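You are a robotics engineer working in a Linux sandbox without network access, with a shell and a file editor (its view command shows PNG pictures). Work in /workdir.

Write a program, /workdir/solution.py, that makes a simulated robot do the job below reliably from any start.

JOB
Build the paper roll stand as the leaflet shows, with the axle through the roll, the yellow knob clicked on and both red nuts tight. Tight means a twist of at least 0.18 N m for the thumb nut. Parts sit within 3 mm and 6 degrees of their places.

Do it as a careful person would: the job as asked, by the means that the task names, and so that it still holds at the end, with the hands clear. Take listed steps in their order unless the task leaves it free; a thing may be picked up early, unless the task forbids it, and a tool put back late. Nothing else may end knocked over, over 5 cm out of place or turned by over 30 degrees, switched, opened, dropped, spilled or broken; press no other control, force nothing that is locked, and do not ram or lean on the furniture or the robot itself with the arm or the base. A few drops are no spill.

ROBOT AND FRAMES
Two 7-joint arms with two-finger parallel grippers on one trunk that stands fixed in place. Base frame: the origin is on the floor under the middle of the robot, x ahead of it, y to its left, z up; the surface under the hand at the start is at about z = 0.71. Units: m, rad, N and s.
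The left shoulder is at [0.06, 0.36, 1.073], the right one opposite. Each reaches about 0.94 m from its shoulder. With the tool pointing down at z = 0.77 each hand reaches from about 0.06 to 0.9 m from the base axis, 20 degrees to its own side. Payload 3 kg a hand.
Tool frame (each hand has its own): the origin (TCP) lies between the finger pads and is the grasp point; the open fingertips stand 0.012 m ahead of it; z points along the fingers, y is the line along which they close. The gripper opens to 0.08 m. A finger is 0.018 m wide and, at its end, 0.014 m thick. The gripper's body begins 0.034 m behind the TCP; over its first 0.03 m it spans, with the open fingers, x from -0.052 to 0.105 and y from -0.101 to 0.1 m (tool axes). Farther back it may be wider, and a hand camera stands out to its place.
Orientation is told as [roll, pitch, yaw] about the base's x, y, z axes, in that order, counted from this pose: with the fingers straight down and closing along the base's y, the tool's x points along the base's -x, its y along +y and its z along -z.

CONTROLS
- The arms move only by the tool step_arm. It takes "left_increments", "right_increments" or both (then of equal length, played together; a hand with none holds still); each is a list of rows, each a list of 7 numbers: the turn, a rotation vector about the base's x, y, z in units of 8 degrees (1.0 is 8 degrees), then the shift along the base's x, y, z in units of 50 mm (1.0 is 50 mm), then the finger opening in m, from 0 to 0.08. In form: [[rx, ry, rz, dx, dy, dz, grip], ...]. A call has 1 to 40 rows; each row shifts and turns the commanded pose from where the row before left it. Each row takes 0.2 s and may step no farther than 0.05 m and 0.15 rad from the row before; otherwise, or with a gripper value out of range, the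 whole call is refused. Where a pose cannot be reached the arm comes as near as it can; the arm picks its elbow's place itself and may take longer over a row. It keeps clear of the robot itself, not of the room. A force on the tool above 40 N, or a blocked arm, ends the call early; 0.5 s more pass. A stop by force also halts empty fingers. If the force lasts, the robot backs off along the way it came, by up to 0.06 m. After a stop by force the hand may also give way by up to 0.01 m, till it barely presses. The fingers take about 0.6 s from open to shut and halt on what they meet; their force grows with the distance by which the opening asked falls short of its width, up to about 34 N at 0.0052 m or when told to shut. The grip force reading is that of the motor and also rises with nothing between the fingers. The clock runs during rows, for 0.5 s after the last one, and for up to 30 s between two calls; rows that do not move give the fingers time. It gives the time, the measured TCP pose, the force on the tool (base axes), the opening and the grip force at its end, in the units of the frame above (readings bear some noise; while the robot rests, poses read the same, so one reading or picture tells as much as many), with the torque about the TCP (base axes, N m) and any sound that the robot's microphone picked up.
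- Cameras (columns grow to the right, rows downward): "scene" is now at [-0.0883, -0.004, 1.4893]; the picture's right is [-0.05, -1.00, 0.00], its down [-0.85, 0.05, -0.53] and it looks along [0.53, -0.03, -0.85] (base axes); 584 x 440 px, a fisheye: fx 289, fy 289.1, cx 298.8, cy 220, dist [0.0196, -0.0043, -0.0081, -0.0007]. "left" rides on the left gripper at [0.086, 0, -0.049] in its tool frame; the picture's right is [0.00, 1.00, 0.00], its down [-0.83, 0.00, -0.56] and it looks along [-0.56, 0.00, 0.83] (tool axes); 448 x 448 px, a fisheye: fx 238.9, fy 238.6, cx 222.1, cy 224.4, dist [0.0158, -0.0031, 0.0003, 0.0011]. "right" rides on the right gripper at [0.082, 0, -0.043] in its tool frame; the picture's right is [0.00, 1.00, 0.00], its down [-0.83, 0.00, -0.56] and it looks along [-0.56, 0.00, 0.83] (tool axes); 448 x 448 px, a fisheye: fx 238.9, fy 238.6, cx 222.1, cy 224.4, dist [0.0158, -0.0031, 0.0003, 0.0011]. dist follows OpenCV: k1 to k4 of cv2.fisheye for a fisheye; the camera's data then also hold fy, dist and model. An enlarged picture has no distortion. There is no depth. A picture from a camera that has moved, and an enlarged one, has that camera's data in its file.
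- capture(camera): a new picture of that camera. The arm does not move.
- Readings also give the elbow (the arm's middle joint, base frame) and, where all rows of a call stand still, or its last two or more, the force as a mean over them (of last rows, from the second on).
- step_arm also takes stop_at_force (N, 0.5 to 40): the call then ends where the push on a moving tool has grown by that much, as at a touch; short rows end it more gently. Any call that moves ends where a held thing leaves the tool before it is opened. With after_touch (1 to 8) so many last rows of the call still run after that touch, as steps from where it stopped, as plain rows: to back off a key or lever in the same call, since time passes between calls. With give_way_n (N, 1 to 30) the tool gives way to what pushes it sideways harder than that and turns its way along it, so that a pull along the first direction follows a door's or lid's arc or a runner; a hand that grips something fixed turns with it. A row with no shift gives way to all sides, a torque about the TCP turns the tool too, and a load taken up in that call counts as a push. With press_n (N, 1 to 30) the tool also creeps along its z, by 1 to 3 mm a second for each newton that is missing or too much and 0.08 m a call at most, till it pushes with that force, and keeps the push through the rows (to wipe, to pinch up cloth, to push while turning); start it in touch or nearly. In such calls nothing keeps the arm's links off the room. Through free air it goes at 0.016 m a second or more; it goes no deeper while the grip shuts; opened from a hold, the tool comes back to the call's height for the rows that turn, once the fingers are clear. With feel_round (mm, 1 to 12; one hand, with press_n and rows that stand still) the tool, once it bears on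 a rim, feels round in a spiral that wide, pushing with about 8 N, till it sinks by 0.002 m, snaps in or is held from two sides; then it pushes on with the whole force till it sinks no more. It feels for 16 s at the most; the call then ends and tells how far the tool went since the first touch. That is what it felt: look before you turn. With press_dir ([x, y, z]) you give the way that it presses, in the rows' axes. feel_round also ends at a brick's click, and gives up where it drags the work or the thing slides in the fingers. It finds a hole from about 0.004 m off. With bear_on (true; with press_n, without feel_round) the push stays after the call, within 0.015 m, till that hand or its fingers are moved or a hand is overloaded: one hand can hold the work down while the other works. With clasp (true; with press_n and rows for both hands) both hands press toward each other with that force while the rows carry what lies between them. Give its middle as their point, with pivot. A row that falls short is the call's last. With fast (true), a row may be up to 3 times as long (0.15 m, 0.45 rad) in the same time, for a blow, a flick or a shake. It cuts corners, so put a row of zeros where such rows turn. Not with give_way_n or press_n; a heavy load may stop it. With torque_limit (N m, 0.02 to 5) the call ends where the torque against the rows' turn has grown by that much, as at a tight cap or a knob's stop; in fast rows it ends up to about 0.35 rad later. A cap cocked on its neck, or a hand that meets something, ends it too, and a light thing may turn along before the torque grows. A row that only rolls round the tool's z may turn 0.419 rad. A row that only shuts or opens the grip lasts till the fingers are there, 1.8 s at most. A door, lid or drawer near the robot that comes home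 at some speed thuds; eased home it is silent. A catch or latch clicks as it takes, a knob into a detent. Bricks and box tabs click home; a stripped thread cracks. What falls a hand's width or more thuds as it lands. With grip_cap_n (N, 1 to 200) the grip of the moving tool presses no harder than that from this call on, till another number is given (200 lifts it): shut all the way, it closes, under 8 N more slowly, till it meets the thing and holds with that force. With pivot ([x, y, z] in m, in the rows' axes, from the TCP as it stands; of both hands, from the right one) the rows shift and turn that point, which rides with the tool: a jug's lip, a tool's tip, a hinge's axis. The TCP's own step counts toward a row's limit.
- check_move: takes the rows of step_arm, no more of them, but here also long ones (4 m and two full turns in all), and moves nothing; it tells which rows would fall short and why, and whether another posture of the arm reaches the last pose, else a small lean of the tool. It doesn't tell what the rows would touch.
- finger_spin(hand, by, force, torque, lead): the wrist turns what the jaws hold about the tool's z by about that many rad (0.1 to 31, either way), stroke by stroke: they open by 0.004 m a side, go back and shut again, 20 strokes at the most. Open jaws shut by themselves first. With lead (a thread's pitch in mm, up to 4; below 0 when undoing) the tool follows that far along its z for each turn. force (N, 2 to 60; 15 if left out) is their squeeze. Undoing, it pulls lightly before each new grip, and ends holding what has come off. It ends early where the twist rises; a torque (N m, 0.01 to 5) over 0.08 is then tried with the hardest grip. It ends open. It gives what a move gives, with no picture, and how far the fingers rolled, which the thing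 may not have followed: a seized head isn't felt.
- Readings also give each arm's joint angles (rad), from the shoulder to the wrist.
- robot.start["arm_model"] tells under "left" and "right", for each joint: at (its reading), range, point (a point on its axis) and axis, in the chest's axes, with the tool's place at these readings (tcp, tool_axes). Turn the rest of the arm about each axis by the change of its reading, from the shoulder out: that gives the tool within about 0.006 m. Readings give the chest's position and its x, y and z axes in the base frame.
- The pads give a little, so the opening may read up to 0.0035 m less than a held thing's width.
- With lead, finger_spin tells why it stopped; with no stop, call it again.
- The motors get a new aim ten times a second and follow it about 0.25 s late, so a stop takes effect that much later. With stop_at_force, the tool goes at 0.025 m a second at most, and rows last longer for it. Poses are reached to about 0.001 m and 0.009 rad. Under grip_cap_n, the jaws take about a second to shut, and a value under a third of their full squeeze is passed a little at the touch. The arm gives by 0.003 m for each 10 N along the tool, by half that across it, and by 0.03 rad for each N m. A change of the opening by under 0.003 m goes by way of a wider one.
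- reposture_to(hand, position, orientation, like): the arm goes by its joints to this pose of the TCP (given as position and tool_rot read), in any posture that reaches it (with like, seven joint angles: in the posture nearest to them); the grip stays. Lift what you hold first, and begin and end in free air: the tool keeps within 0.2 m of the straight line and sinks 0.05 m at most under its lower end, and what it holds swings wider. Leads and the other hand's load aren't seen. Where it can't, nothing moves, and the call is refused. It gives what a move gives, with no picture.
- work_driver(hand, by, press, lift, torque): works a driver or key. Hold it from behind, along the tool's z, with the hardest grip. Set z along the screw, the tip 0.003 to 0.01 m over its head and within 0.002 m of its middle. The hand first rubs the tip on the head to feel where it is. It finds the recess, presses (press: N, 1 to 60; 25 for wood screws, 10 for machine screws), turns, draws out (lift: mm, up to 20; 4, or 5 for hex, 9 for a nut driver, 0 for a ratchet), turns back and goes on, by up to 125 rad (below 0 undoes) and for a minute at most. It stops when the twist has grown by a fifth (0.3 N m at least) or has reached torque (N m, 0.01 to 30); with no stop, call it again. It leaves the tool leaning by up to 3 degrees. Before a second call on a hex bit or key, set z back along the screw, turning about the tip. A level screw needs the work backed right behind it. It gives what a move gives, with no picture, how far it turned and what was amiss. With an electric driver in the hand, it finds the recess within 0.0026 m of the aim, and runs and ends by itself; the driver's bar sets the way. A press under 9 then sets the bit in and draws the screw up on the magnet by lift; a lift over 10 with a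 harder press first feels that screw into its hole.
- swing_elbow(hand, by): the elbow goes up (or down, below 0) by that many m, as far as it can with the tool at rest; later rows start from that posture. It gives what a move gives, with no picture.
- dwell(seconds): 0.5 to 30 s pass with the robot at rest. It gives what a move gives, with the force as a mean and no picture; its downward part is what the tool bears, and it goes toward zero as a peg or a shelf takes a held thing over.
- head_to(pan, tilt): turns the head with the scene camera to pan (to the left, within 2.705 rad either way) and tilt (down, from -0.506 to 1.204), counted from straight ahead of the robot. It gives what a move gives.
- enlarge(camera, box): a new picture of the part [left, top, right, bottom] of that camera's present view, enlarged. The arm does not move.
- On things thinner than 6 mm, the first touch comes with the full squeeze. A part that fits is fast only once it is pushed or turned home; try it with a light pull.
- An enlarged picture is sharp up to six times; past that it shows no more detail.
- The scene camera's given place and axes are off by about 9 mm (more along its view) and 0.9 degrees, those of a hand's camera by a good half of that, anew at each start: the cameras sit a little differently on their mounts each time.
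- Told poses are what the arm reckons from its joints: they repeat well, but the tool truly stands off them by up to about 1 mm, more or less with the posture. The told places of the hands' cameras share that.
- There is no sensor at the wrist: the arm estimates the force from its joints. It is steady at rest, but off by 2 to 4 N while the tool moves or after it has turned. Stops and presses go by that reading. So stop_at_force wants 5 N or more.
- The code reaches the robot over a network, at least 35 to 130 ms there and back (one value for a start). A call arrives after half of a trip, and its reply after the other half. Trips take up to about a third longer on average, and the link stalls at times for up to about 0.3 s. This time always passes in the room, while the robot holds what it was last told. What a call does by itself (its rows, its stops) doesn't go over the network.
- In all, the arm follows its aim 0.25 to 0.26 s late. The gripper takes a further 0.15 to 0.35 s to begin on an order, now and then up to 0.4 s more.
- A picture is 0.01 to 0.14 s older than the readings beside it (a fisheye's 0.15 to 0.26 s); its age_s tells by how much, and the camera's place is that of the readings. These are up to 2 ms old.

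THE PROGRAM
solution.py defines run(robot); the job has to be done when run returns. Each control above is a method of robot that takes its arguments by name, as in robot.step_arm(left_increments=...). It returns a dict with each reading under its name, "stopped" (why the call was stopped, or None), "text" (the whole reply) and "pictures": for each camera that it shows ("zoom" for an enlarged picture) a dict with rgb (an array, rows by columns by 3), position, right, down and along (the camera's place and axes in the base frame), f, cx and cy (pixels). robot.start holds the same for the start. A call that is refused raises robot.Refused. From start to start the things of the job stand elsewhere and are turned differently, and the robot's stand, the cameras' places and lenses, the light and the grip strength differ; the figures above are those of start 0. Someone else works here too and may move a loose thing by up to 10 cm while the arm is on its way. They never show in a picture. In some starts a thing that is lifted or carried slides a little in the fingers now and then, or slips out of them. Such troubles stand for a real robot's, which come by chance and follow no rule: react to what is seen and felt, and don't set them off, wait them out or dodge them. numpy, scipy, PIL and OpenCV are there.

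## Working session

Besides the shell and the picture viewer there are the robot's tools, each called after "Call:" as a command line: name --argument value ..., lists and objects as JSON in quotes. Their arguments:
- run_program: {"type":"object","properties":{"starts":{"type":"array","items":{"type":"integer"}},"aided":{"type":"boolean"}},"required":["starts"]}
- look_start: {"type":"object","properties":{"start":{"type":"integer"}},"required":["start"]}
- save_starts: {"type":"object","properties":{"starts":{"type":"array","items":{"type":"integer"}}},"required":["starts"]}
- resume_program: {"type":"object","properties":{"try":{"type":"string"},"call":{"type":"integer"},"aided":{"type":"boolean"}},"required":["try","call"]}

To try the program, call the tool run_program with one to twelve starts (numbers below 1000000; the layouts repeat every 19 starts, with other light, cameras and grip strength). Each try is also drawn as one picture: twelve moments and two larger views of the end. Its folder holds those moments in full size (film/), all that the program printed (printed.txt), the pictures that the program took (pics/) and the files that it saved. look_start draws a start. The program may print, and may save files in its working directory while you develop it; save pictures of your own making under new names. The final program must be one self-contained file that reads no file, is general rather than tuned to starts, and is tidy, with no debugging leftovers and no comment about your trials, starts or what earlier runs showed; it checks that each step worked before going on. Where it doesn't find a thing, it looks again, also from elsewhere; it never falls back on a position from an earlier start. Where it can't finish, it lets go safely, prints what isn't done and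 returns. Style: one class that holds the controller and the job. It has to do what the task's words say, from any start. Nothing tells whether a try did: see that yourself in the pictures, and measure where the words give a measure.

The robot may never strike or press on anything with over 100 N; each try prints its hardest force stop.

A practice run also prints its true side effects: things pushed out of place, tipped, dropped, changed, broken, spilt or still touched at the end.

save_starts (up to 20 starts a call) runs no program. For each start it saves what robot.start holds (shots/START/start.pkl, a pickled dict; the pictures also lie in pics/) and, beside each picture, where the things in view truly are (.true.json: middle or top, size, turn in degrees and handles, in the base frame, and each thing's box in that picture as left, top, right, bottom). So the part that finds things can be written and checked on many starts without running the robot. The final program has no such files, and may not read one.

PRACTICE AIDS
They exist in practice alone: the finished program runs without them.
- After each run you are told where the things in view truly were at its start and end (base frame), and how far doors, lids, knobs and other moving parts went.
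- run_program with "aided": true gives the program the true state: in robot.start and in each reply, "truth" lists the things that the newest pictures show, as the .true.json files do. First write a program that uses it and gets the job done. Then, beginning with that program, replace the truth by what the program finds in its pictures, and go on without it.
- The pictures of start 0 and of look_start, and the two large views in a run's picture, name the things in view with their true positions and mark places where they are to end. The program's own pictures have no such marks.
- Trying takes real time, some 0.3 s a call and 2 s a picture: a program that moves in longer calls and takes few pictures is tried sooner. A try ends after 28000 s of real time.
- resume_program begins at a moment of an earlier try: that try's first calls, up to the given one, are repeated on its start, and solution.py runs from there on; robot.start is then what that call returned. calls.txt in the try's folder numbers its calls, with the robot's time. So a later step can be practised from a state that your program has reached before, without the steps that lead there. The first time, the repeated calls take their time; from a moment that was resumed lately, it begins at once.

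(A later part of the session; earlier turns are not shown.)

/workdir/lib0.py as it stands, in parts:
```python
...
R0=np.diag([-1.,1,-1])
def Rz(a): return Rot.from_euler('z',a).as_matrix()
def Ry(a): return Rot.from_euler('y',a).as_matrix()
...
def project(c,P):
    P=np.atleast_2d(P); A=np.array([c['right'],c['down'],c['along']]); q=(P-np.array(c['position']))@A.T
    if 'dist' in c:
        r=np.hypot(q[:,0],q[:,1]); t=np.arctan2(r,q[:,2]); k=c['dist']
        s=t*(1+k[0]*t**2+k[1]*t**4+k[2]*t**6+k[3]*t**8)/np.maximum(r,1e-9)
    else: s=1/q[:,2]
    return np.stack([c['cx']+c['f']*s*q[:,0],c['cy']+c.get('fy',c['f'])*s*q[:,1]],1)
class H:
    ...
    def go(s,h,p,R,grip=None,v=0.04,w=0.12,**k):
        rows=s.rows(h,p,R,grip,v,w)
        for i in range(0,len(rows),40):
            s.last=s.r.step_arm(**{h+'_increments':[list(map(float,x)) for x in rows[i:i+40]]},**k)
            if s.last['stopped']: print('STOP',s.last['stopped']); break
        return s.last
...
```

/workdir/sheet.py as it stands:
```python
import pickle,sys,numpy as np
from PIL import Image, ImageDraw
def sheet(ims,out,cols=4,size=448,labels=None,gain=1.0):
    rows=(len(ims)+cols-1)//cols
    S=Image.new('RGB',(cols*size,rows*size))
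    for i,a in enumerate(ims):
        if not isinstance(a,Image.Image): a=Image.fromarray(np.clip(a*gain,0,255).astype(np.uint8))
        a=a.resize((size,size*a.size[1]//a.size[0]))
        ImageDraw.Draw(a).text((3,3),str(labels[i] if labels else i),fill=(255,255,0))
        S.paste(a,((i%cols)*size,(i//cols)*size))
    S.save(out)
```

Call:
run_program --starts '[0]'

```text
start 0: the program ran to its end; ended at 16 s after 21 calls; force stops 0; side effects: none; picture: runs/004_start0/film.png
truly, at the start (base frame, m): roll stand board middle [0.476, -0.011, 0.731], turned -7.0 degrees; forked side piece middle [0.452, -0.285, 0.72], turned -62.0 degrees; forked side piece middle [0.441, -0.374, 0.72], turned -62.0 degrees; wooden axle middle [0.359, 0.353, 0.729], turned 179.0 degrees; drawing paper roll middle [0.427, 0.353, 0.742], turned 179.0 degrees; pen ledge middle [0.556, 0.392, 0.729], turned 95.0 degrees; paper clamp bar middle [0.309, 0.355, 0.726], turned -91.0 degrees; thumb nut middle [0.34, -0.158, 0.718], turned 0.0 degrees; thumb nut middle [0.489, -0.214, 0.718], turned -143.0 degrees; axle knob middle [0.421, -0.204, 0.72], turned 9.0 degrees; pine green marker cap middle [0.737, -0.291, 0.826], turned -74.0 degrees; small black parts tray middle [0.408, -0.324, 0.715], turned -99.0 degrees; emerald green marker cap middle [0.683, -0.147, 0.716], turned -77.0 degrees; salmon marker cap middle [0.749, -0.28, 0.829], turned -101.0 degrees; rose pink marker cap middle [0.697, -0.139, 0.716], turned -79.0 degrees; yellow marker cap middle [0.762, -0.272, 0.825], turned -96.0 degrees
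truly, at the end (base frame, m): roll stand board middle [0.476, -0.011, 0.731], turned -7.0 degrees; forked side piece middle [0.452, -0.285, 0.72], turned -62.0 degrees; forked side piece middle [0.441, -0.374, 0.72], turned -62.0 degrees; wooden axle middle [0.359, 0.353, 0.729], turned 179.0 degrees; drawing paper roll middle [0.427, 0.353, 0.742], turned 179.0 degrees; pen ledge middle [0.556, 0.392, 0.729], turned 95.0 degrees; paper clamp bar middle [0.309, 0.355, 0.726], turned -91.0 degrees; thumb nut middle [0.34, -0.158, 0.718], turned 0.0 degrees; thumb nut middle [0.489, -0.214, 0.718], turned -143.0 degrees; axle knob middle [0.421, -0.204, 0.72], turned 9.0 degrees; emerald green marker cap middle [0.683, -0.147, 0.716], turned -77.0 degrees; small black parts tray middle [0.408, -0.324, 0.715], turned -99.0 degrees; rose pink marker cap middle [0.697, -0.139, 0.716], turned -79.0 degrees; large black parts tray middle [0.433, 0.353, 0.719], turned -91.0 degrees; peach marker cap middle [0.714, -0.158, 0.716], turned -77.0 degrees; emerald green marker middle [0.695, -0.201, 0.716], turned -79.0 degrees
time_s: 13.1
left_position: [0.4501, 0.1999, 1.0397]
left_tool_rot: [0.005, -0.981, -1.569]
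left_contact_force: [-1.8, 2.1, -0.6]
left_wrist_torque: [-0.17, -0.4, 0.44]
left_opening: 0.08
left_grasp_force: 0.0
left_joint angles: [0.421, -0.337, -0.346, 2.642, 1.073, 1.044, -2.166]
left_elbow: [0.0429, 0.398, 1.3971]
right_position: [0.4499, -0.0805, 0.9497]
right_tool_rot: [0.0, -0.009, 1.571]
right_contact_force: [1.4, 0.5, 0.8]
right_wrist_torque: [-0.05, 0.03, -0.29]
right_opening: 0.0
right_grasp_force: 26.5
right_joint angles: [0.449, -0.021, 0.173, 2.443, 0.016, 0.716, -0.962]
right_elbow: [0.121, -0.3152, 1.391]
right joints allow a turn about the tool's z of: [2.967, -2.618]
chest position: [-0.0002, 0.0002, 1.073]
chest axes: [[1.0, 0.0, 0.0], [0.0, 1.0, 0.0], [0.0, 0.0, 1.0]]
head pan, tilt: [-0.054, 1.011]
```

```bash
cd /workdir; python3 -c "
from sheet import *
L=pickle.load(open('runs/004_start0/log.pkl','rb'))
Z=[l for l in L if 'dist' not in l[3]]
for l in Z: print(l[0], l[3]['f'], l[3]['cx'],l[3]['cy'], l[3]['position'])
sheet([l[3]['rgb'] for l in Z],'tmp/a.png',gain=1.5)
"
```

```text
side 554.5 226.9 192.7 [0.4494 0.2876 0.9948]
side 1358.7 230.3 317.4 [0.4494 0.2877 0.9948]
front 551.2 228.2 191.6 [0.4494 0.2877 0.9946]
front 1356.5 233.2 314.3 [0.4494 0.2877 0.9946]
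obl 1406.8 230.6 372.7 [0.4493 0.2878 0.9946]
shut 1406.8 230.6 372.7 [0.4494 0.2877 0.9946]
own 592.2 227.4 -132.9 [ 0.4495 -0.1622  0.9919]
own 394.5 226.7 -37.7 [ 0.4494 -0.1607  0.9935]
```

View /workdir/tmp/a.png

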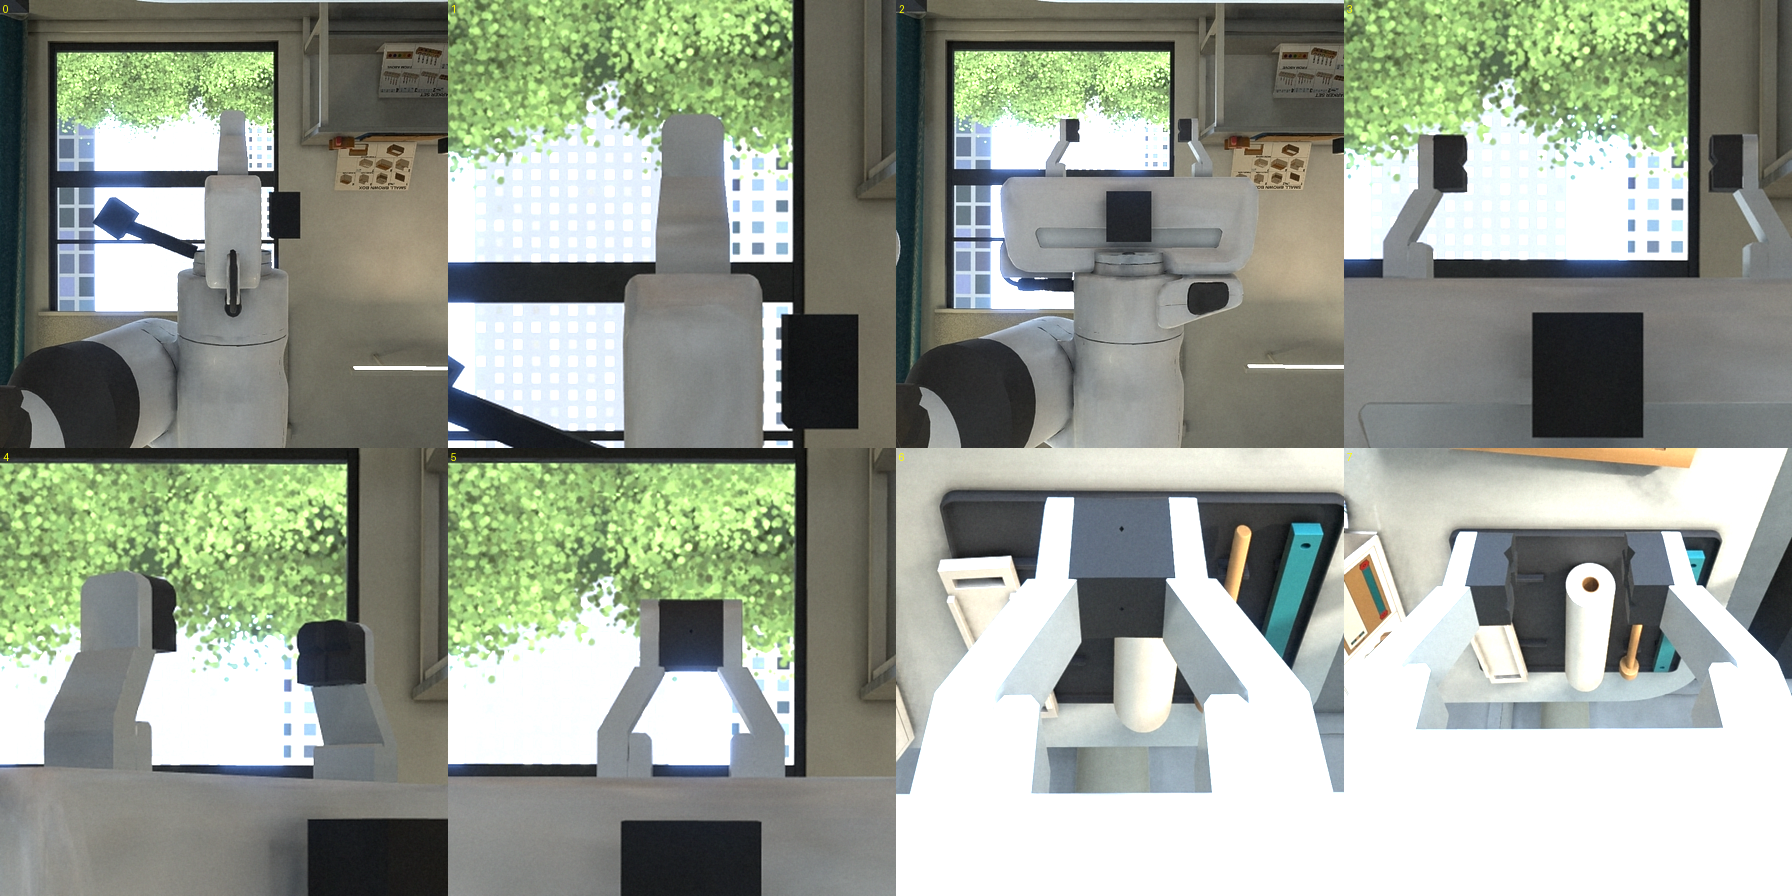

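```bash
cd /workdir; cat > meas.py <<'E'
import pickle,numpy as np,cv2
from scipy.optimize import least_squares
exec(open('lib0.py').read())
L=pickle.load(open('runs/003_start0/log.pkl','rb'))
def corr(c,x):
    A=np.array([c['right'],c['down'],c['along']]); d=dict(c)
    d['position']=np.array(c['position'])+A.T@x[3:]; A=Rot.from_rotvec(x[:3]).as_matrix()@A
    d['right'],d['down'],d['along']=A; return d
def edge(c,P,T,rng=4):
    im=cv2.GaussianBlur(np.sqrt(c['rgb'].astype(np.float32)),(0,0),.8)
    u=project(c,P); t=project(c,P+1e-4*T)-u; t/=np.linalg.norm(t,axis=1)[:,None]; n=t[:,::-1]*[1,-1]
    s=np.arange(-rng,rng+.01,.25)
    q=(u[:,None]+s[None,:,None]*n[:,None]).astype(np.float32)
    pr=cv2.remap(im,q[...,0],q[...,1],cv2.INTER_CUBIC); g=np.linalg.norm(pr[:,4:]-pr[:,:-4],axis=2); 
    k=g.argmax(1); ok=(u>rng+2).all(1)&(u<445-rng).all(1)&(g.max(1)>.35)&(k>0)&(k<g.shape[1]-1)
    return u+s[k+2][:,None]*n,n,ok
def seg(a,b,n=14):
    a=np.array(a,float);b=np.array(b,float); return a+np.linspace(.12,.88,n)[:,None]*(b-a),np.tile((b-a)/np.linalg.norm(b-a),(n,1))
def poly(pts,z,n=14,close=True):
    pts=[(*p,z) for p in pts]; return [seg(a,b,n) for a,b in zip(pts,pts[1:]+(pts[:1] if close else []))]
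def rect(cx,cy,hx,hy,z,n=14): return poly([(cx-hx,cy-hy),(cx+hx,cy-hy),(cx+hx,cy+hy),(cx-hx,cy+hy)],z,n)
def circ(cx,cy,r,z,a0=0,a1=360):
    a=np.radians(np.linspace(a0,a1,24)); return [(np.stack([cx+r*np.cos(a),cy+r*np.sin(a),0*a+z],1),np.stack([-np.sin(a),np.cos(a),0*a],1))]
def solve(model,x0,views,sig,cam=None,rngs=(20,12,6,3,2,2),names=None,out=None):
    "model(x)->(R,t,segs); last 6 of x: camera"
    x=np.array(x0,float); x0=x.copy(); sig=np.array(sig)
    def pts(x):
        R,t,S=model(x); return np.vstack([s[0] for s in S])@R.T/1000+t,np.vstack([s[1] for s in S])@R.T
    for rng in rngs:
        P,T=pts(x); M=[edge(corr(L[v][3],x[-6:]),P,T,rng*max(.4,L[v][3]['f']/900)) for v in views]
        def res(x):
            P,T=pts(x); return np.concatenate([((project(corr(L[v][3],x[-6:]),P)-m[0])*m[1]).sum(1)[m[2]] for v,m in zip(views,M)]+[(x-x0)/sig*.3])
        r=least_squares(res,x,loss='soft_l1' if rng>4 else 'cauchy',f_scale=.5,x_scale=sig); x=r.x
    print('med',np.median(abs(r.fun)),len(r.fun))
    if out:
        from sheet import sheet
        ims=[]
        for v in views:
            im=L[v][3]['rgb'].copy()
            for u in project(corr(L[v][3],x[-6:]),pts(x)[0]): cv2.circle(im,(int(u[0]*16),int(u[1]*16)),12,(255,0,255),-1,cv2.LINE_AA,4)
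            ims.append(im)
        sheet(ims[:8],out,gain=1.3)
    return x
def ray(c,u):
    A=np.array([c['right'],c['down'],c['along']]); d=np.array([(u[0]-c['cx'])/c['f'],(u[1]-c['cy'])/c['f'],1])@A; return np.array(c['position']),d
def onz(c,u,z):
    o,d=ray(c,u); return o+d*(z-o[2])/d[2]
np.set_printoptions(precision=4,suppress=True,linewidth=150)
E
cat > m1.py <<'E'
exec(open('meas.py').read())
# hand-picked start: board corners and slot corners
obs=[(1,(621-448,78),(-150,-75)),(1,(762-448,94),(-150,75)),(1,(730-448,378),(150,75)),(1,(587-448,363),(150,-75)),
(7,(1403-1344,613-448),(150,-75)),(7,(1727-1344,599-448),(-150,-75)),(7,(1701-1344,725-448),(-150,75)),(7,(1444-1344,738-448),(150,75))]
def r0(x): return np.concatenate([project(corr(L[v][3],x[-6:]),Rz(x[2])@np.array([*p,0])/1000+[x[0],x[1],.73])[0]-u for v,u,p in obs]+[x[-6:]*100])
x=least_squares(r0,[.476,-.011,-7*D]+[0]*6).x; print(x, r0(x))
B=lambda v,u,z=.73:(Rz(x[2]).T@(onz(corr(L[v][3],x[-6:]),u,z)-[x[0],x[1],.73]))*1000
for u in ((1041-896,276),(1194-896,293),(1189-896,342),(1035-896,324)): print(B(2,u))
print(B(3,(1602-1344,281)),B(3,(1591-1344,246),.752))
def board(x):
    S=rect(0,0,x[4],x[5],0,40)
    for s in (-1,1): S+=rect(s*x[6],x[7],x[8],x[9],0)+circ(s*x[10],x[11],x[12],22)
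    return Rz(x[2]),np.array([x[0],x[1],x[3]]),S
import sys
a=np.mean([B(2,u) for u in ((1041-896,276),(1194-896,293),(1189-896,342),(1035-896,324))],0); b=B(3,(1591-1344,246),.752)
X=solve(board,[*x[:3],.73,150,75,-a[0],a[1],6.3,20.3,-b[0],b[1],3,*x[-6:]],[2,3,4,5,8,9,10,11,14,15,16,17],[.01,.01,.1,.002,.3,.3,3,3,3,3,3,3,1]+[.01]*3+[.005]*3,rngs=(8,6,4,3,2,2),out='tmp/a.png')
print(X); np.save('tmp/camR.npy',X[-6:])
E
python3 m1.py
```

```text
[ 0.4768 -0.0106 -0.1198 -0.0068 -0.0106 -0.0023 -0.003  -0.0004 -0.0211] [-0.3108 -0.8631  0.7185  0.4847 -0.3417  0.806  -0.2338 -0.3063  0.3609  1.5118  0.1896 -1.4351 -0.8486  0.4735  0.3205 -0.6864 -0.6768 -1.0642
 -0.2259 -0.3027 -0.0359 -2.1087]
[-121.69     13.7287    0.    ]
[-122.1007   54.9622    0.    ]
[-108.8942   55.1489    0.    ]
[-108.7352   13.6267    0.    ]
[-124.7011  -53.6916    0.    ] [-124.7802  -54.0217   22.    ]
med 0.2616730552985248 809
[  0.4768  -0.0106  -0.1171   0.7301 154.1766  76.726  118.4086  36.2636   6.6994  20.8822 128.3546 -54.0374   3.0584  -0.0093  -0.0052   0.0003
  -0.0003   0.0001  -0.0288]
```

View /workdir/tmp/a.png

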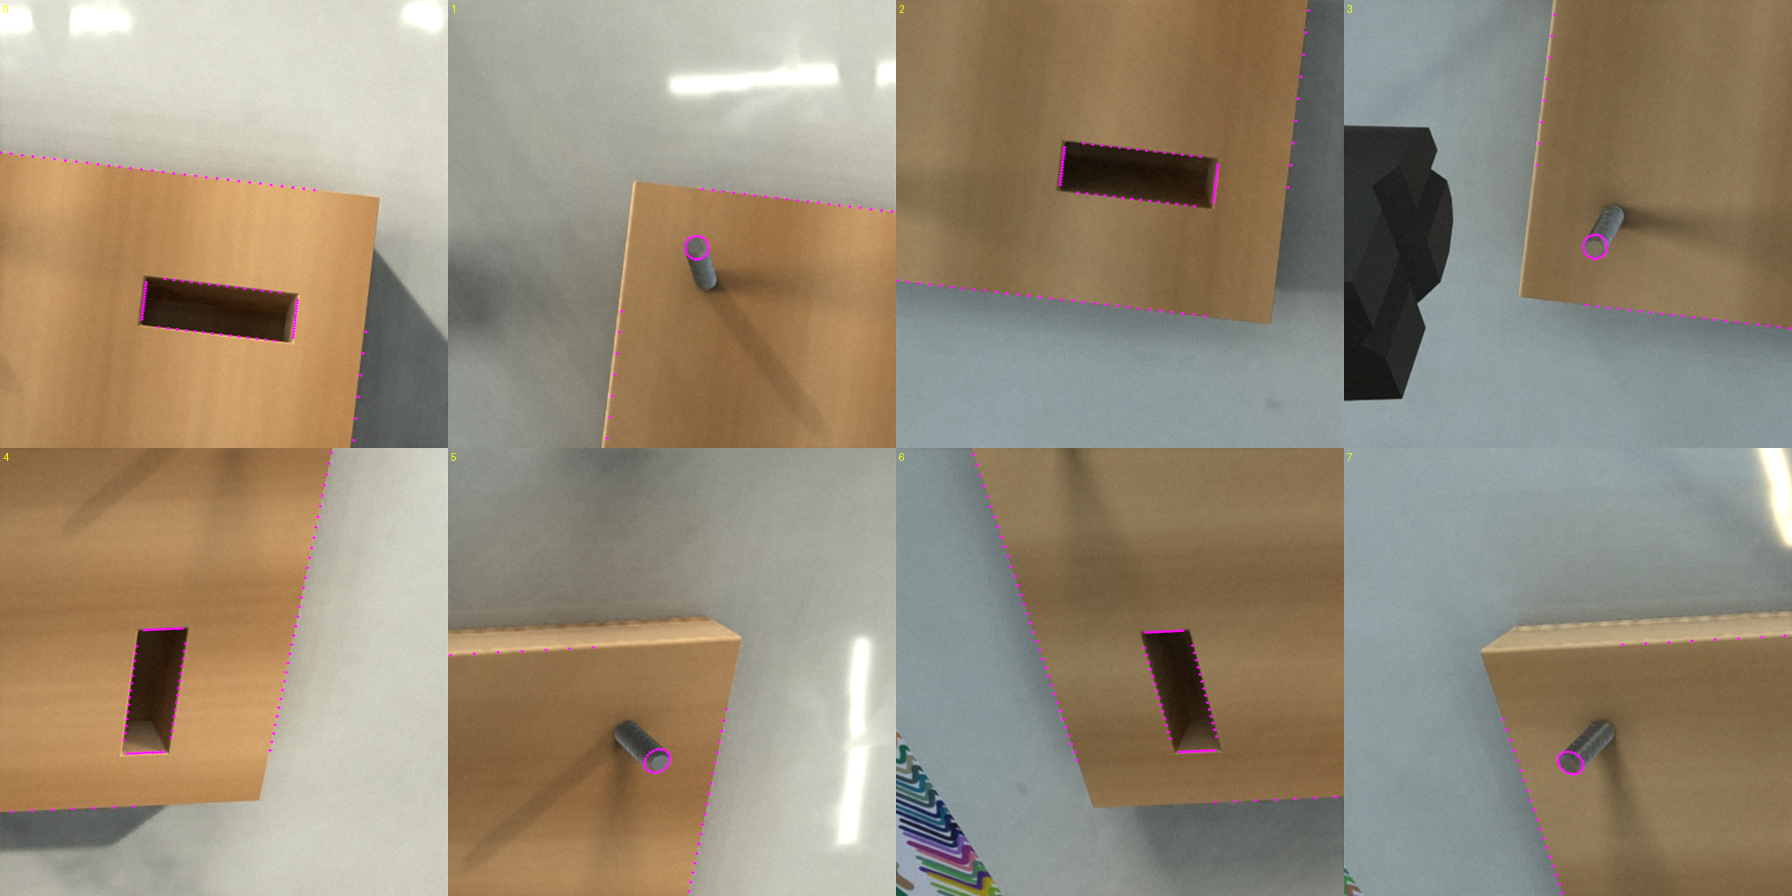

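```bash
cd /workdir; python3 -c "
import pickle,numpy as np
np.set_printoptions(precision=4,suppress=True,linewidth=150)
L=pickle.load(open('runs/003_start0/log.pkl','rb'))
for i,l in enumerate(L[:26]): c=l[3]; print(i,l[0],c['position'],c['along'],c['f'],c['cx'],c['cy'],c['age_s'], l[2][1].T@(c['position']-l[2][0]))
"; cat runs/003_start0/calls.txt | cut -c1-150 | head -14
```

```text
0 board [ 0.475  -0.0092  1.0267] [ 0.0032 -0.0006 -1.    ] 238.9 222.1 224.4 0.213 [ 0.0818  0.0009 -0.0424]
1 board [ 0.475  -0.0097  1.0264] [ 0.0027 -0.0003 -1.    ] 303.6 228.3 224.6 0.227 [ 0.0816  0.0004 -0.0422]
2 bd [ 0.4747 -0.0104  1.0264] [ 0.003   0.0003 -1.    ] 1190.3 43.5 708.2 0.23 [ 0.0819 -0.0003 -0.042 ]
3 bd [ 0.4747 -0.0104  1.0266] [ 0.0036  0.0008 -1.    ] 1155.8 402.3 741.5 0.233 [ 0.082  -0.0003 -0.0422]
4 bd [ 0.4748 -0.0103  1.0265] [ 0.0036  0.0008 -1.    ] 1200.6 167.2 -290.5 0.236 [ 0.0818 -0.0002 -0.0422]
5 bd [ 0.4748 -0.0104  1.0264] [ 0.0035  0.0009 -1.    ] 1163.8 521.4 -235.5 0.229 [ 0.0818 -0.0003 -0.0421]
6 board [ 0.451  -0.1568  0.9866] [ 0.0851  0.4963 -0.864 ] 238.9 222.1 224.4 0.206 [ 0.0816  0.0007 -0.0433]
7 board [ 0.451  -0.1568  0.9867] [ 0.0854  0.4961 -0.864 ] 303.0 225.1 226.7 0.209 [ 0.0816  0.0007 -0.0434]
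8 bd [ 0.4511 -0.1567  0.9866] [ 0.0854  0.4959 -0.8642] 1218.1 -269.3 145.4 0.223 [ 0.0815  0.0006 -0.0433]
9 bd [ 0.4511 -0.1567  0.9865] [ 0.0853  0.4958 -0.8643] 1123.1 -292.9 475.8 0.226 [ 0.0814  0.0006 -0.0432]
10 bd [ 0.451  -0.1567  0.9866] [ 0.0854  0.4958 -0.8643] 1219.9 702.2 105.1 0.206 [ 0.0815  0.0007 -0.0433]
11 bd [ 0.451  -0.1567  0.9866] [ 0.0855  0.4957 -0.8643] 1126.2 756.9 423.6 0.209 [ 0.0815  0.0007 -0.0433]
12 board [ 0.3097 -0.0103  0.9758] [ 0.5636 -0.0044 -0.826 ] 238.9 222.1 224.4 0.219 [ 0.0822  0.0003 -0.043 ]
13 board [ 0.3097 -0.0104  0.9758] [ 0.5635 -0.0038 -0.8261] 304.4 224.0 226.7 0.223 [ 0.0822  0.0002 -0.043 ]
14 bd [ 0.3099 -0.0105  0.9758] [ 0.5633 -0.0035 -0.8262] 1130.8 -6.6 720.0 0.226 [ 0.082   0.0001 -0.043 ]
15 bd [ 0.31   -0.0105  0.9758] [ 0.5632 -0.0033 -0.8263] 1089.5 435.2 758.5 0.229 [ 0.0819  0.0001 -0.043 ]
16 bd [ 0.3099 -0.0106  0.9758] [ 0.5633 -0.0031 -0.8263] 1313.9 164.3 -147.4 0.232 [ 0.082 -0.    -0.043]
17 bd [ 0.3099 -0.0107  0.9759] [ 0.5632 -0.003  -0.8263] 1283.6 482.2 -116.5 0.235 [ 0.082  -0.0001 -0.0431]
18 fork [ 0.4141 -0.2856  0.934 ] [ 0.1726  0.0034 -0.9851] 238.9 222.1 224.4 0.238 [ 0.0822  0.0001 -0.0424]
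19 fork [ 0.414  -0.2856  0.9339] [ 0.1727  0.0028 -0.985 ] 704.6 225.9 223.4 0.231 [ 0.0823  0.0001 -0.0423]
20 knob [ 0.4139 -0.2852  0.934 ] [ 0.1732  0.0023 -0.9849] 1202.3 -249.7 408.5 0.211 [ 0.0824  0.0005 -0.0423]
21 nut [ 0.414  -0.2848  0.934 ] [ 0.1741  0.0018 -0.9848] 1249.1 -183.7 11.1 0.234 [ 0.0823  0.0009 -0.0424]
22 fork [ 0.4049 -0.4149  0.8855] [ 0.2212  0.6053 -0.7647] 238.9 222.1 224.4 0.235 [ 0.0815  0.0008 -0.0429]
23 fork [ 0.4047 -0.4149  0.8855] [ 0.2214  0.6049 -0.7649] 698.7 224.2 228.5 0.238 [ 0.0816  0.001  -0.0429]
24 knob [ 0.4047 -0.4149  0.8855] [ 0.2214  0.6047 -0.7651] 1311.8 -76.9 -35.4 0.208 [ 0.0816  0.001  -0.0429]
25 nut [ 0.4047 -0.4149  0.8855] [ 0.2213  0.6045 -0.7653] 1349.9 278.8 -76.9 0.235 [ 0.0816  0.001  -0.0429]
1 1.6 s step_arm
2 1.6 s check_move
3 3.2 s step_arm
4 3.3 s capture
5 3.3 s enlarge
6 3.4 s enlarge
7 3.5 s enlarge
8 3.5 s enlarge
9 3.6 s enlarge
10 6.8 s step_arm
11 6.9 s capture
12 6.9 s enlarge
13 7.0 s enlarge
14 7.1 s enlarge
```

```bash
cd /workdir; sed -i 's/\[.01,.01,.1,.002,.3,.3,3,3,3,3,3,3,1\]+\[.01\]\*3+\[.005\]\*3/[.01,.01,.1,.002,.005,.3,3,3,3,3,3,3,1]+[.01]*3+[.005,.005,.02]/' m1.py; python3 m1.py | tail -3
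cat > m2.py <<'E'
exec(open('meas.py').read())
cam=np.load('tmp/camR.npy')
c=corr(L[19][3],cam)
U=[(632,60),(757,79),(751,125),(771,127),(729,368),(708,366),(703,398),(664,393),(689,236),(651,231),(627,387),(587,383),(591,348),(571,345),(606,102),(627,105)]
P=np.array([onz(c,(u-448,v),.726) for u,v in U])*1000
o=(P[3]+P[14])/2; a=(P[4]+P[13])/2-o; a/=np.linalg.norm(a); yaw=np.arctan2(a[1],a[0])
print(((P-o)@Rz(yaw))[:,:2].round(1).tolist(), o, yaw/D)
def fork(x):
    t,w,tw,h1,h2,sw,sb,pw=x[4:12]
    half=[(-t,tw),(0,tw),(0,w),(h1,w),(h1,pw),(h2,pw),(h2,sw),(sb,sw)]
    return Rz(x[2]),np.array([x[0],x[1],x[3]]),poly(half+[(a,-b) for a,b in half[::-1]],0)
X=solve(fork,[o[0]/1000,o[1]/1000,yaw,.726,15,27,20,81,94,6.3,41,20,*cam],[19],[.01,.01,.1,.005,2,.005,2,2,2,2,2,2]+[1e-5]*6,rngs=(8,6,4,3,2,2)); print(X[:12])
# nut
c=corr(L[21][3],cam); o=onz(c,(1530-1344,222),.726)
X=solve(lambda x:(np.eye(3),np.array([x[0],x[1],.726]),circ(0,0,x[2],0)+circ(0,0,x[3],0,-60,140)),[o[0],o[1],3,13.7,*cam],[21],[.01,.01,1,1]+[1e-5]*6,rngs=(6,4,3)); print('nut',X[:4])
c=corr(L[20][3],cam); o=onz(c,(1077-896,268),.731)
X=solve(lambda x:(np.eye(3),np.array([x[0],x[1],.731]),circ(0,0,x[2],0)+circ(0,0,14,-x[3],-10,170)),[o[0],o[1],11,3,*cam],[20,24],[.01,.01,1,1]+[1e-5]*6,rngs=(6,4,3)); print('knob',X[:4])
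# left camera from the bar and ledge
s=448/380
def U(i,x,y): return ((x-380*(i%5))*s,(y-380*(i//5))*s)
V=lambda i:(list(range(27,36))+list(range(37,46)))[i]
obs=[(5,(151,565),(-140,-11)),(5,(160,639),(-140,11)),(6,(650,585),(140,-11)),(6,(637,659),(140,11)),(14,(1705,991),(-140,-11)),(14,(1764,1000),(-140,11)),(15,(213,1275),(140,-11)),(15,(301,1311),(140,11))]
def r0(x): return np.concatenate([project(corr(L[V(v)][3],x[-6:]),Rz(x[2])@np.array([p[0],-p[1],0])/1000+[x[0],x[1],.731])[0]-U(v,*u) for v,u,p in obs]+[x[-6:]*[100,100,100,200,200,50]])
x=least_squares(r0,[.309,.355,89*D]+[0]*6).x; print(x,r0(x))
X=solve(lambda x:(Rz(x[2]),np.array([x[0],x[1],.731]),rect(0,0,140,x[3],0,60)+circ(x[4],0,x[5],0)+circ(-x[4],0,x[5],0)),[*x[:3],11,125,4,*x[-6:]],[V(i) for i in (1,2,5,6,10,11,14,15)],[.01,.01,.1,1,2,1]+[.01]*3+[.005,.005,.02],rngs=(6,4,3,2)); print('bar',X)
cam=X[-6:]; np.save('tmp/camL.npy',cam)
def show(name,c0,yaw,pts):
    print(name,[(Rz(yaw*D).T@(onz(corr(L[V(i)][3],cam),U(i,x,y),z)-c0)*1000)[:2].round(1).tolist() for i,x,y,z in pts])
show('ledge',np.array([.556,.392,0]),95,[(3,1291,136,.731),(3,1317,271,.731),(3,1330,155,.731),(3,1371,153,.731),(3,1388,249,.731),(3,1346,252,.731),(3,1393,143,.737),(3,1396,157,.737),(3,1408,262,.737),(3,1411,278,.737),(4,1761,98,.731),(4,1688,121,.731),(4,1725,120,.731),(4,1672,115,.737)])
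show('axle',np.array([.359,.353,0]),89,[(1,527,212,.729),(1,533,193,.729),(1,533,232,.729),(2,1045,226,.729),(2,1034,181,.729),(2,970,180,.729),(2,965,274,.729),(2,969,226,.735),(2,900,206,.729),(2,900,246,.729)])
def roll(x): return Rz(x[3])@Ry(-90*D),x[:3],circ(0,0,28,0)+circ(0,0,x[4],0)+circ(0,0,x[5],0)
o=onz(corr(L[V(17)][3],cam),U(17,944,1410),.742)
X=solve(roll,[*o,89*D,9.5,11,*cam],[V(17)],[.01,.01,.01,.01,1,1]+[1e-5]*6,rngs=(6,3,2),out='tmp/a.png'); print('roll',X[:6])
E
python3 m2.py
```

```text
med 0.2563823297585366 795
[  0.4768  -0.0106  -0.1178   0.7302 150.0003  74.6367 115.1966  35.3134   6.5179  20.3181 124.5492 -52.7518   2.9607  -0.0096  -0.0045  -0.0002
  -0.0001   0.0002  -0.0201]
[[-14.0, -20.4], [-14.4, 19.6], [0.2, 20.2], [-0.2, 26.7], [81.8, 27.0], [82.2, 19.8], [93.8, 20.0], [94.0, 6.6], [38.9, 6.3], [39.2, -6.2], [93.8, -6.2], [94.5, -19.8], [81.9, -20.2], [81.9, -27.0], [0.2, -26.7], [0.1, -19.9]] [ 413.1677 -279.2565  726.    ] -8.959948816646367
med 0.10530845469883683 235
[ 0.4132 -0.2793 -0.1585  0.7262 14.9317 27.     19.9956 82.0363 94.0245  6.1906 39.0659 20.0404]
med 0.17838585863120732 57
nut [ 0.4897 -0.2128  3.2623 13.7092]
med 0.18996722040132746 100
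knob [ 0.421  -0.2043 10.9851  3.3081]
[ 0.309   0.3547  1.5499 -0.002   0.0104  0.0023 -0.0017 -0.0019 -0.0053] [-0.5866 -0.8451  0.6996  1.339   0.6608 -0.9869 -0.7764  0.5857 -0.9241 -2.2215  0.5401  2.0413  0.5391 -0.0182 -0.3009  0.1111 -0.2012  1.0384
  0.2306 -0.3469 -0.3867 -0.2651]
med 0.20967934865650478 866
bar [  0.3087   0.3523   1.5693  10.9856 125.2012   3.8676  -0.0039   0.0048   0.0219  -0.0033  -0.0018  -0.0045]
ledge [[-133.0, 30.0], [-132.6, -28.0], [-120.7, 21.5], [-106.4, 21.5], [-105.7, -19.7], [-120.9, -20.1], [-96.8, 29.4], [-96.5, 23.8], [-97.6, -20.5], [-97.4, -27.6], [135.2, 32.3], [108.9, 23.7], [122.7, 23.4], [100.2, 31.0]]
axle [[-143.7, -1.9], [-141.2, 3.8], [-142.6, -7.9], [144.8, 3.7], [138.7, 16.7], [119.7, 16.3], [123.4, -11.7], [119.4, 3.5], [100.2, 7.9], [102.1, -4.0]]
med 0.051618857239095275 83
roll [ 0.4274  0.4578  0.7418  1.5691 11.0815 11.0886]
```

```bash
cd /workdir
cat > kin.py <<'E'
import numpy as np,pickle,json
exec(open('lib0.py').read())
st=pickle.load(open('shots/0/start.pkl','rb')); AM=st['arm_model']; CH=np.array([0,0,1.073])
def rod(a,t):
    K=np.array([[0,-a[2],a[1]],[a[2],0,-a[0]],[-a[1],a[0],0]]); return np.eye(3)+np.sin(t)*K+(1-np.cos(t))*K@K
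def fk(h,q):
    m=AM[h]; R=np.eye(3); t=CH.copy(); ax=[];pt=[]
    for a,p,d in zip(np.array(m['axis']),np.array(m['point']),q-np.array(m['at'])):
        a=a/np.linalg.norm(a); ax.append(R@a); pt.append(R@p+t); Q=rod(a,d); t=t+R@(p-Q@p); R=R@Q
    return R@m['tcp']+t,R@np.array(m['tool_axes']).T,np.array(ax),np.array(pt)
def ik(h,p,R,q,it=60):
    lo,hi=np.array(AM[h]['range']).T; lo=lo+.05; hi=hi-.05; q=np.array(q,float); mid=(lo+hi)/2; mid[1]=0; mid[3]=2
    for i in range(it):
        P,Q,ax,pt=fk(h,q); e=np.r_[p-P,.3*cv2.Rodrigues(R@Q.T)[0].ravel()]
        J=np.vstack([np.cross(ax,P-pt).T,.3*ax.T]); Ji=J.T@np.linalg.inv(J@J.T+1e-4*np.eye(6))
        u=(q-mid)/(hi-lo)*2
        dq=Ji@e+(np.eye(7)-Ji@J)@(-.1*u**3-.05*q*[0,0,1,0,0,0,0])*(i<it-15); q=np.clip(q+dq*min(1,.4/abs(dq).max()),lo,hi)
    return q,np.linalg.norm(e),pt
def best(h,p,R):
    out=[]
    for q7 in (-2.5,-.8,1):
        for q5 in (-1,0,1):
            q,e,pt=ik(h,np.array(p),R,[0,0,0,2,q5,1,q7])
            if e<1e-3:
                lo,hi=np.array(AM[h]['range']).T; out.append((np.min(np.minimum(q-lo,hi-q)),q,pt))
    return max(out,key=lambda o:o[0]) if out else None
def lean(az,phi):
    "tool points down and toward azimuth az, leaning phi, camera on that side (top)"
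    return Rz((az+180)*D)@Ry(phi*D)@R0
np.set_printoptions(precision=2,suppress=True,linewidth=150)
E
cat > k1.py <<'E'
exec(open('kin.py').read())
def show(n,h,p,R):
    b=best(h,p,R); print(n,np.array(p),'--' if b is None else f'{b[0]:.2f} {b[1]} elbow {b[2][3]} wr {b[2][5]}')
print(lean(0,75)[:,2],lean(0,75)[:,0])
for p in ([.44,-.3,.728],[.75,-.38,.728],[.5,-.16,.728]):
    for az in (-10,15): show(f'pick {az}','right',p,lean(az,-15))
for c in (.42,.58,.7):
  for az in range(-90,181,45):
    d=np.array([np.cos(az*D),np.sin(az*D),0])
    r=[best('right',np.array([c,.02,.8])+s*.115*d,lean(az,75)) for s in (1,-1)]
    print(c,az,['--' if b is None else f'{b[0]:.2f} {b[1]}' for b in r])
E
python3 k1.py; python3 - <<'E'
import json,numpy as np
for s in range(19):
    T={}
    for c in ['scene','left','right']:
        for t in json.load(open(f'/workdir/shots/{s}/pics/000_{c}.true.json'))['things']: T[t['name']]=t
    if 'roll stand leaflet' in T:
        l=T['roll stand leaflet']; a=np.radians(l['yaw']+90); n=np.array([np.cos(a),np.sin(a)])
        print(s,'ledge to leaflet foot',round((np.array(l['centre'][:2])-T['pen ledge']['centre'][:2])@n-.0965,3),'roll',round((np.array(l['centre'][:2])-T['drawing paper roll']['centre'][:2])@n-.0965,3))
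E
```

```text
[ 0.97 -0.   -0.26] [ 0.26 -0.    0.97]
pick -10 [ 0.44 -0.3   0.73] 0.50 [-0.25  0.49  0.31  2.53 -0.23  0.4  -2.7 ] elbow [ 0.28 -0.39  1.31] wr [ 0.41 -0.33  0.95]
pick 15 [ 0.44 -0.3   0.73] 0.53 [-0.28  0.5   0.34  2.51 -0.5   0.47 -2.87] elbow [ 0.28 -0.39  1.31] wr [ 0.42 -0.33  0.95]
pick -10 [ 0.75 -0.38  0.73] 0.63 [-0.16  1.1   0.17  1.22 -0.14  1.1  -2.94] elbow [ 0.38 -0.4   1.15] wr [ 0.72 -0.39  0.95]
pick 15 [ 0.75 -0.38  0.73] 0.44 [-0.25  1.12  0.35  1.22 -0.44  1.13 -3.21] elbow [ 0.38 -0.41  1.14] wr [ 0.72 -0.38  0.95]
pick -10 [ 0.5  -0.16  0.73] 0.81 [ 0.04  0.63  0.32  2.23 -0.12  0.54 -2.53] elbow [ 0.31 -0.32  1.28] wr [ 0.48 -0.21  0.95]
pick 15 [ 0.5  -0.16  0.73] 0.84 [ 0.01  0.65  0.36  2.19 -0.34  0.63 -2.76] elbow [ 0.31 -0.33  1.28] wr [ 0.48 -0.2   0.95]
0.42 -90 ['0.89 [ 0.83  0.84  0.11  1.77 -0.69  1.78 -0.27]', '--']
0.42 -45 ['1.00 [ 0.89  0.73  0.06  2.02 -1.35  1.42 -0.39]', '0.83 [ 1.19  0.9   0.19  1.67 -1.06  1.72 -0.42]']
0.42 0 ['0.70 [ 0.87  0.66  0.    2.15 -2.17  1.11 -0.28]', '0.58 [ 1.12  0.55  0.26  2.46 -1.78  1.41 -0.18]']
0.42 45 ['--', '0.09 [-0.51  0.85  0.84  2.84  2.78  1.31 -0.7 ]']
0.42 90 ['0.72 [0.42 0.7  0.34 2.13 2.14 0.94 0.17]', '0.54 [0.09 0.52 0.15 2.49 1.75 1.21 0.12]']
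0.42 135 ['1.00 [0.54 0.73 0.16 2.04 1.31 1.28 0.41]', '0.87 [0.22 0.86 0.04 1.75 0.97 1.57 0.47]']
0.42 180 ['0.90 [ 0.71  0.83 -0.02  1.79  0.68  1.72  0.32]', '--']
0.58 -90 ['0.61 [ 0.77  1.11 -0.01  1.24 -0.81  1.85 -0.57]', '--']
0.58 -45 ['0.79 [ 0.73  0.93 -0.01  1.61 -1.46  1.32 -0.62]', '0.71 [ 1.08  1.02  0.04  1.45 -1.18  1.58 -0.63]']
0.58 0 ['0.63 [ 0.8   0.89 -0.18  1.68 -2.23  0.81 -0.36]', '0.75 [ 0.93  0.6   0.07  2.28 -2.08  1.21 -0.25]']
0.58 45 ['--', '0.06 [ 0.14  0.54  0.32  2.49  2.8   1.13 -0.11]']
0.58 90 ['0.82 [0.37 0.91 0.26 1.69 1.81 0.9  0.49]', '1.00 [0.06 0.73 0.13 2.03 1.58 1.19 0.4 ]']
0.58 135 ['0.74 [0.43 0.99 0.1  1.51 1.13 1.47 0.64]', '0.30 [0.13 1.42 0.12 0.7  0.89 1.88 0.86]']
0.58 180 ['0.51 [0.5  1.22 0.05 1.03 0.55 2.07 0.49]', '--']
0.7 -90 ['--', '--']
0.7 -45 ['0.52 [ 0.65  1.21 -0.07  1.1  -1.43  1.24 -0.87]', '0.51 [ 0.97  1.22 -0.02  1.08 -1.24  1.51 -0.83]']
0.7 0 ['0.55 [ 0.64  1.18 -0.19  1.14 -2.13  0.58 -0.57]', '0.66 [ 0.85  0.72 -0.05  2.02 -2.21  1.02 -0.31]']
0.7 45 ['0.30 [0.41 1.23 0.25 1.02 2.57 0.4  0.23]', '0.21 [ 0.07  0.69  0.32  2.13  2.65  0.92 -0.02]']
0.7 90 ['0.55 [0.36 1.18 0.21 1.18 1.56 0.94 0.81]', '0.77 [0.04 0.96 0.13 1.58 1.45 1.21 0.64]']
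0.7 135 ['0.24 [0.35 1.49 0.17 0.6  0.98 1.71 0.99]', '--']
0.7 180 ['--', '--']
3 ledge to leaflet foot 0.066 roll 0.213
5 ledge to leaflet foot 0.096 roll 0.209
9 ledge to leaflet foot 0.071 roll 0.206
10 ledge to leaflet foot 0.077 roll 0.212
11 ledge to leaflet foot 0.083 roll 0.233
12 ledge to leaflet foot 0.086 roll 0.214
14 ledge to leaflet foot 0.149 roll 0.24<string>:17: RuntimeWarning: divide by zero encountered in scalar divide
```

```bash
cd /workdir
cat > m3.py <<'E'
exec(open('meas.py').read())
import json
cam=np.load('tmp/camL.npy')*[1,1,0,1,1,1]
st=pickle.load(open('shots/0/start.pkl','rb')); c=corr(st['pictures']['left'],cam)
def fr(u,z):
    x=np.array([(u[0]-c['cx'])/c['f'],(u[1]-c['cy'])/c['fy']]); r=np.linalg.norm(x); t=r
    for i in range(9): t=r/(1+c['dist'][0]*t**2+c['dist'][1]*t**4)
    d=np.r_[np.sin(t)*x/r,np.cos(t)]@np.array([c['right'],c['down'],c['along']]); o=c['position']; return o+d*(z-o[2])/d[2]
print(fr((209,168),.71),fr((407,168),.71),fr((197,355),.975),fr((437,330),.975))
E
python3 m3.py; python3 -c "
from sheet import *
L=pickle.load(open('runs/003_start0/log.pkl','rb'))
st=pickle.load(open('shots/9/start.pkl','rb'));s3=pickle.load(open('shots/3/start.pkl','rb'))
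sheet([L[36][3]['rgb'],st['pictures']['left']['rgb'],s3['pictures']['left']['rgb']],'tmp/a.png',cols=3,size=520,gain=1.3)"
```

```text
[0.6701 0.1918 0.71  ] [0.6453 0.612  0.71  ] [0.8183 0.1828 0.975 ] [0.8554 0.6244 0.975 ]
```

View /workdir/tmp/a.png

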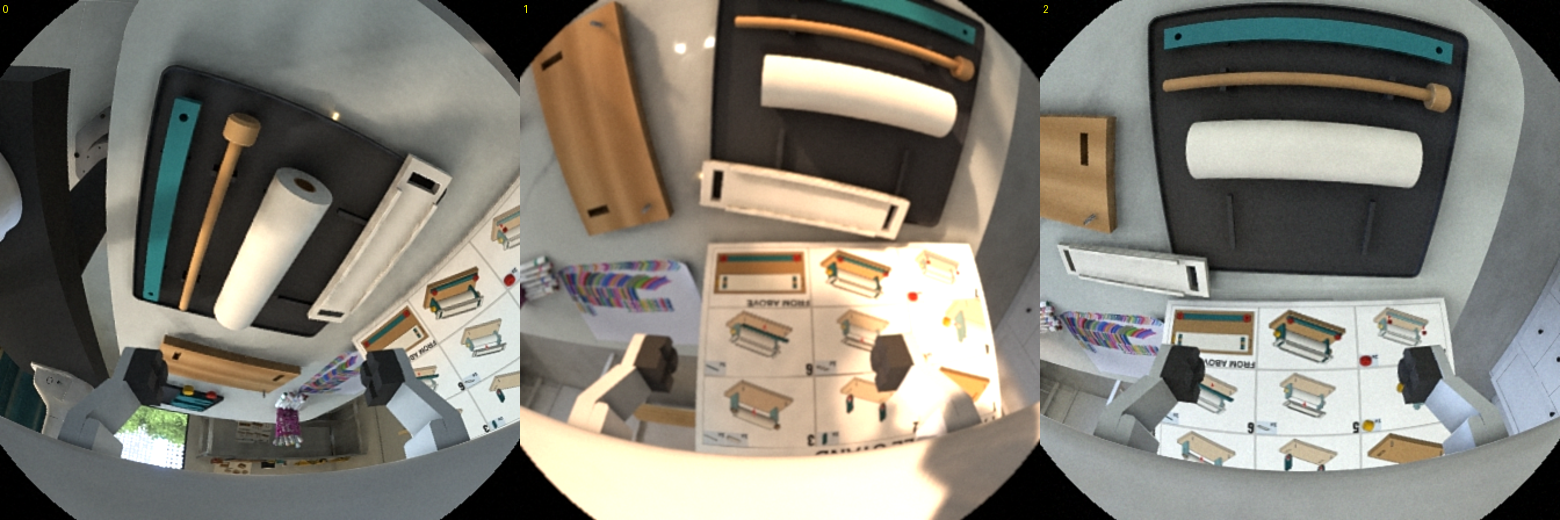

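```bash
cd /workdir
cat > solution.py <<'E'
import sys; sys.path.insert(0,'/workdir')
import numpy as np, pickle, time
exec(open('/workdir/lib0.py').read())
def run(robot):
    s=H(robot)
    def st(tag,h='right'):
        r=s.last; print(tag,r['time_s'],r[h+'_position'],r[h+'_tool_rot'],r[h+'_contact_force'],r[h+'_wrist_torque'],r['stopped'])
    def rows(rs,h='right',**k): s.last=robot.step_arm(**{h+'_increments':rs},**k)
    Z=[0,0,0,0,0,0,.08]
    s.go('right',[.45,-.3,.85],Rz(40*D)@R0,v=.05,w=.15); st('fast')
    for i in range(3): s.last=robot.dwell(seconds=.5); st('dwell')
    s.go('right',[.55,-.1,.85],R0,v=.05,w=.15); st('fast')
    for i in range(3): rows([Z]); st('zero')
    for i in range(4): rows([[0,0,0,.006,0,0,.08]]); st('+.3x')
    for i in range(3): rows([[0,0,0,-.006,0,0,.08]]); st('-.3x')
    for i in range(3): rows([[0,0,.025,0,0,0,.08]]); st('+.2deg z')
    for i in range(3): rows([[0,.025,0,0,0,0,.08]]); st('+.2deg y')
    s.go('right',[.35,-.11,.76],R0); rows([[0,0,0,0,0,0,0.]]*2)
    rows([[0,0,0,0,0,-.1,0.]]*10,stop_at_force=6); st('touch'); print(s.last['text'][:300])
    rows([[0,0,0,0,0,0,0.]]*3); st('still')
    rows([[0,0,0,0,0,0,0.]]*8,press_n=15); st('press'); print(s.last['text'][:200])
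    rows([[0,0,0,0,0,0,0.]]*3); st('still')
    rows([[0,0,0,0,0,.4,0.]]); st('up 20')
    s.grip['right']=.054
    s.go('right',[.45,-.11,.95],R0)
    RR=Rz(90*D)@Ry(-45*D)@R0; RL=Rz(-90*D)@Ry(-45*D)@R0
    p=np.array([.45,-.04,.9])
    s.go('right',p,RR); st('V'); print(s.last['right_joint angles'])
    s.go('left',p-.15*RL[:,2],RL); st('V','left'); print(s.last['left_joint angles'])
    s.go('left',p-.05*RL[:,2],RL,v=.015); st('V','left'); print(s.last['text'][:200], p-.05*RL[:,2])
    s.go('left',p-.03*RL[:,2],RL,v=.015); st('V','left'); print(s.last['text'][:200], p-.03*RL[:,2])
E
```

```text
(no output)
```

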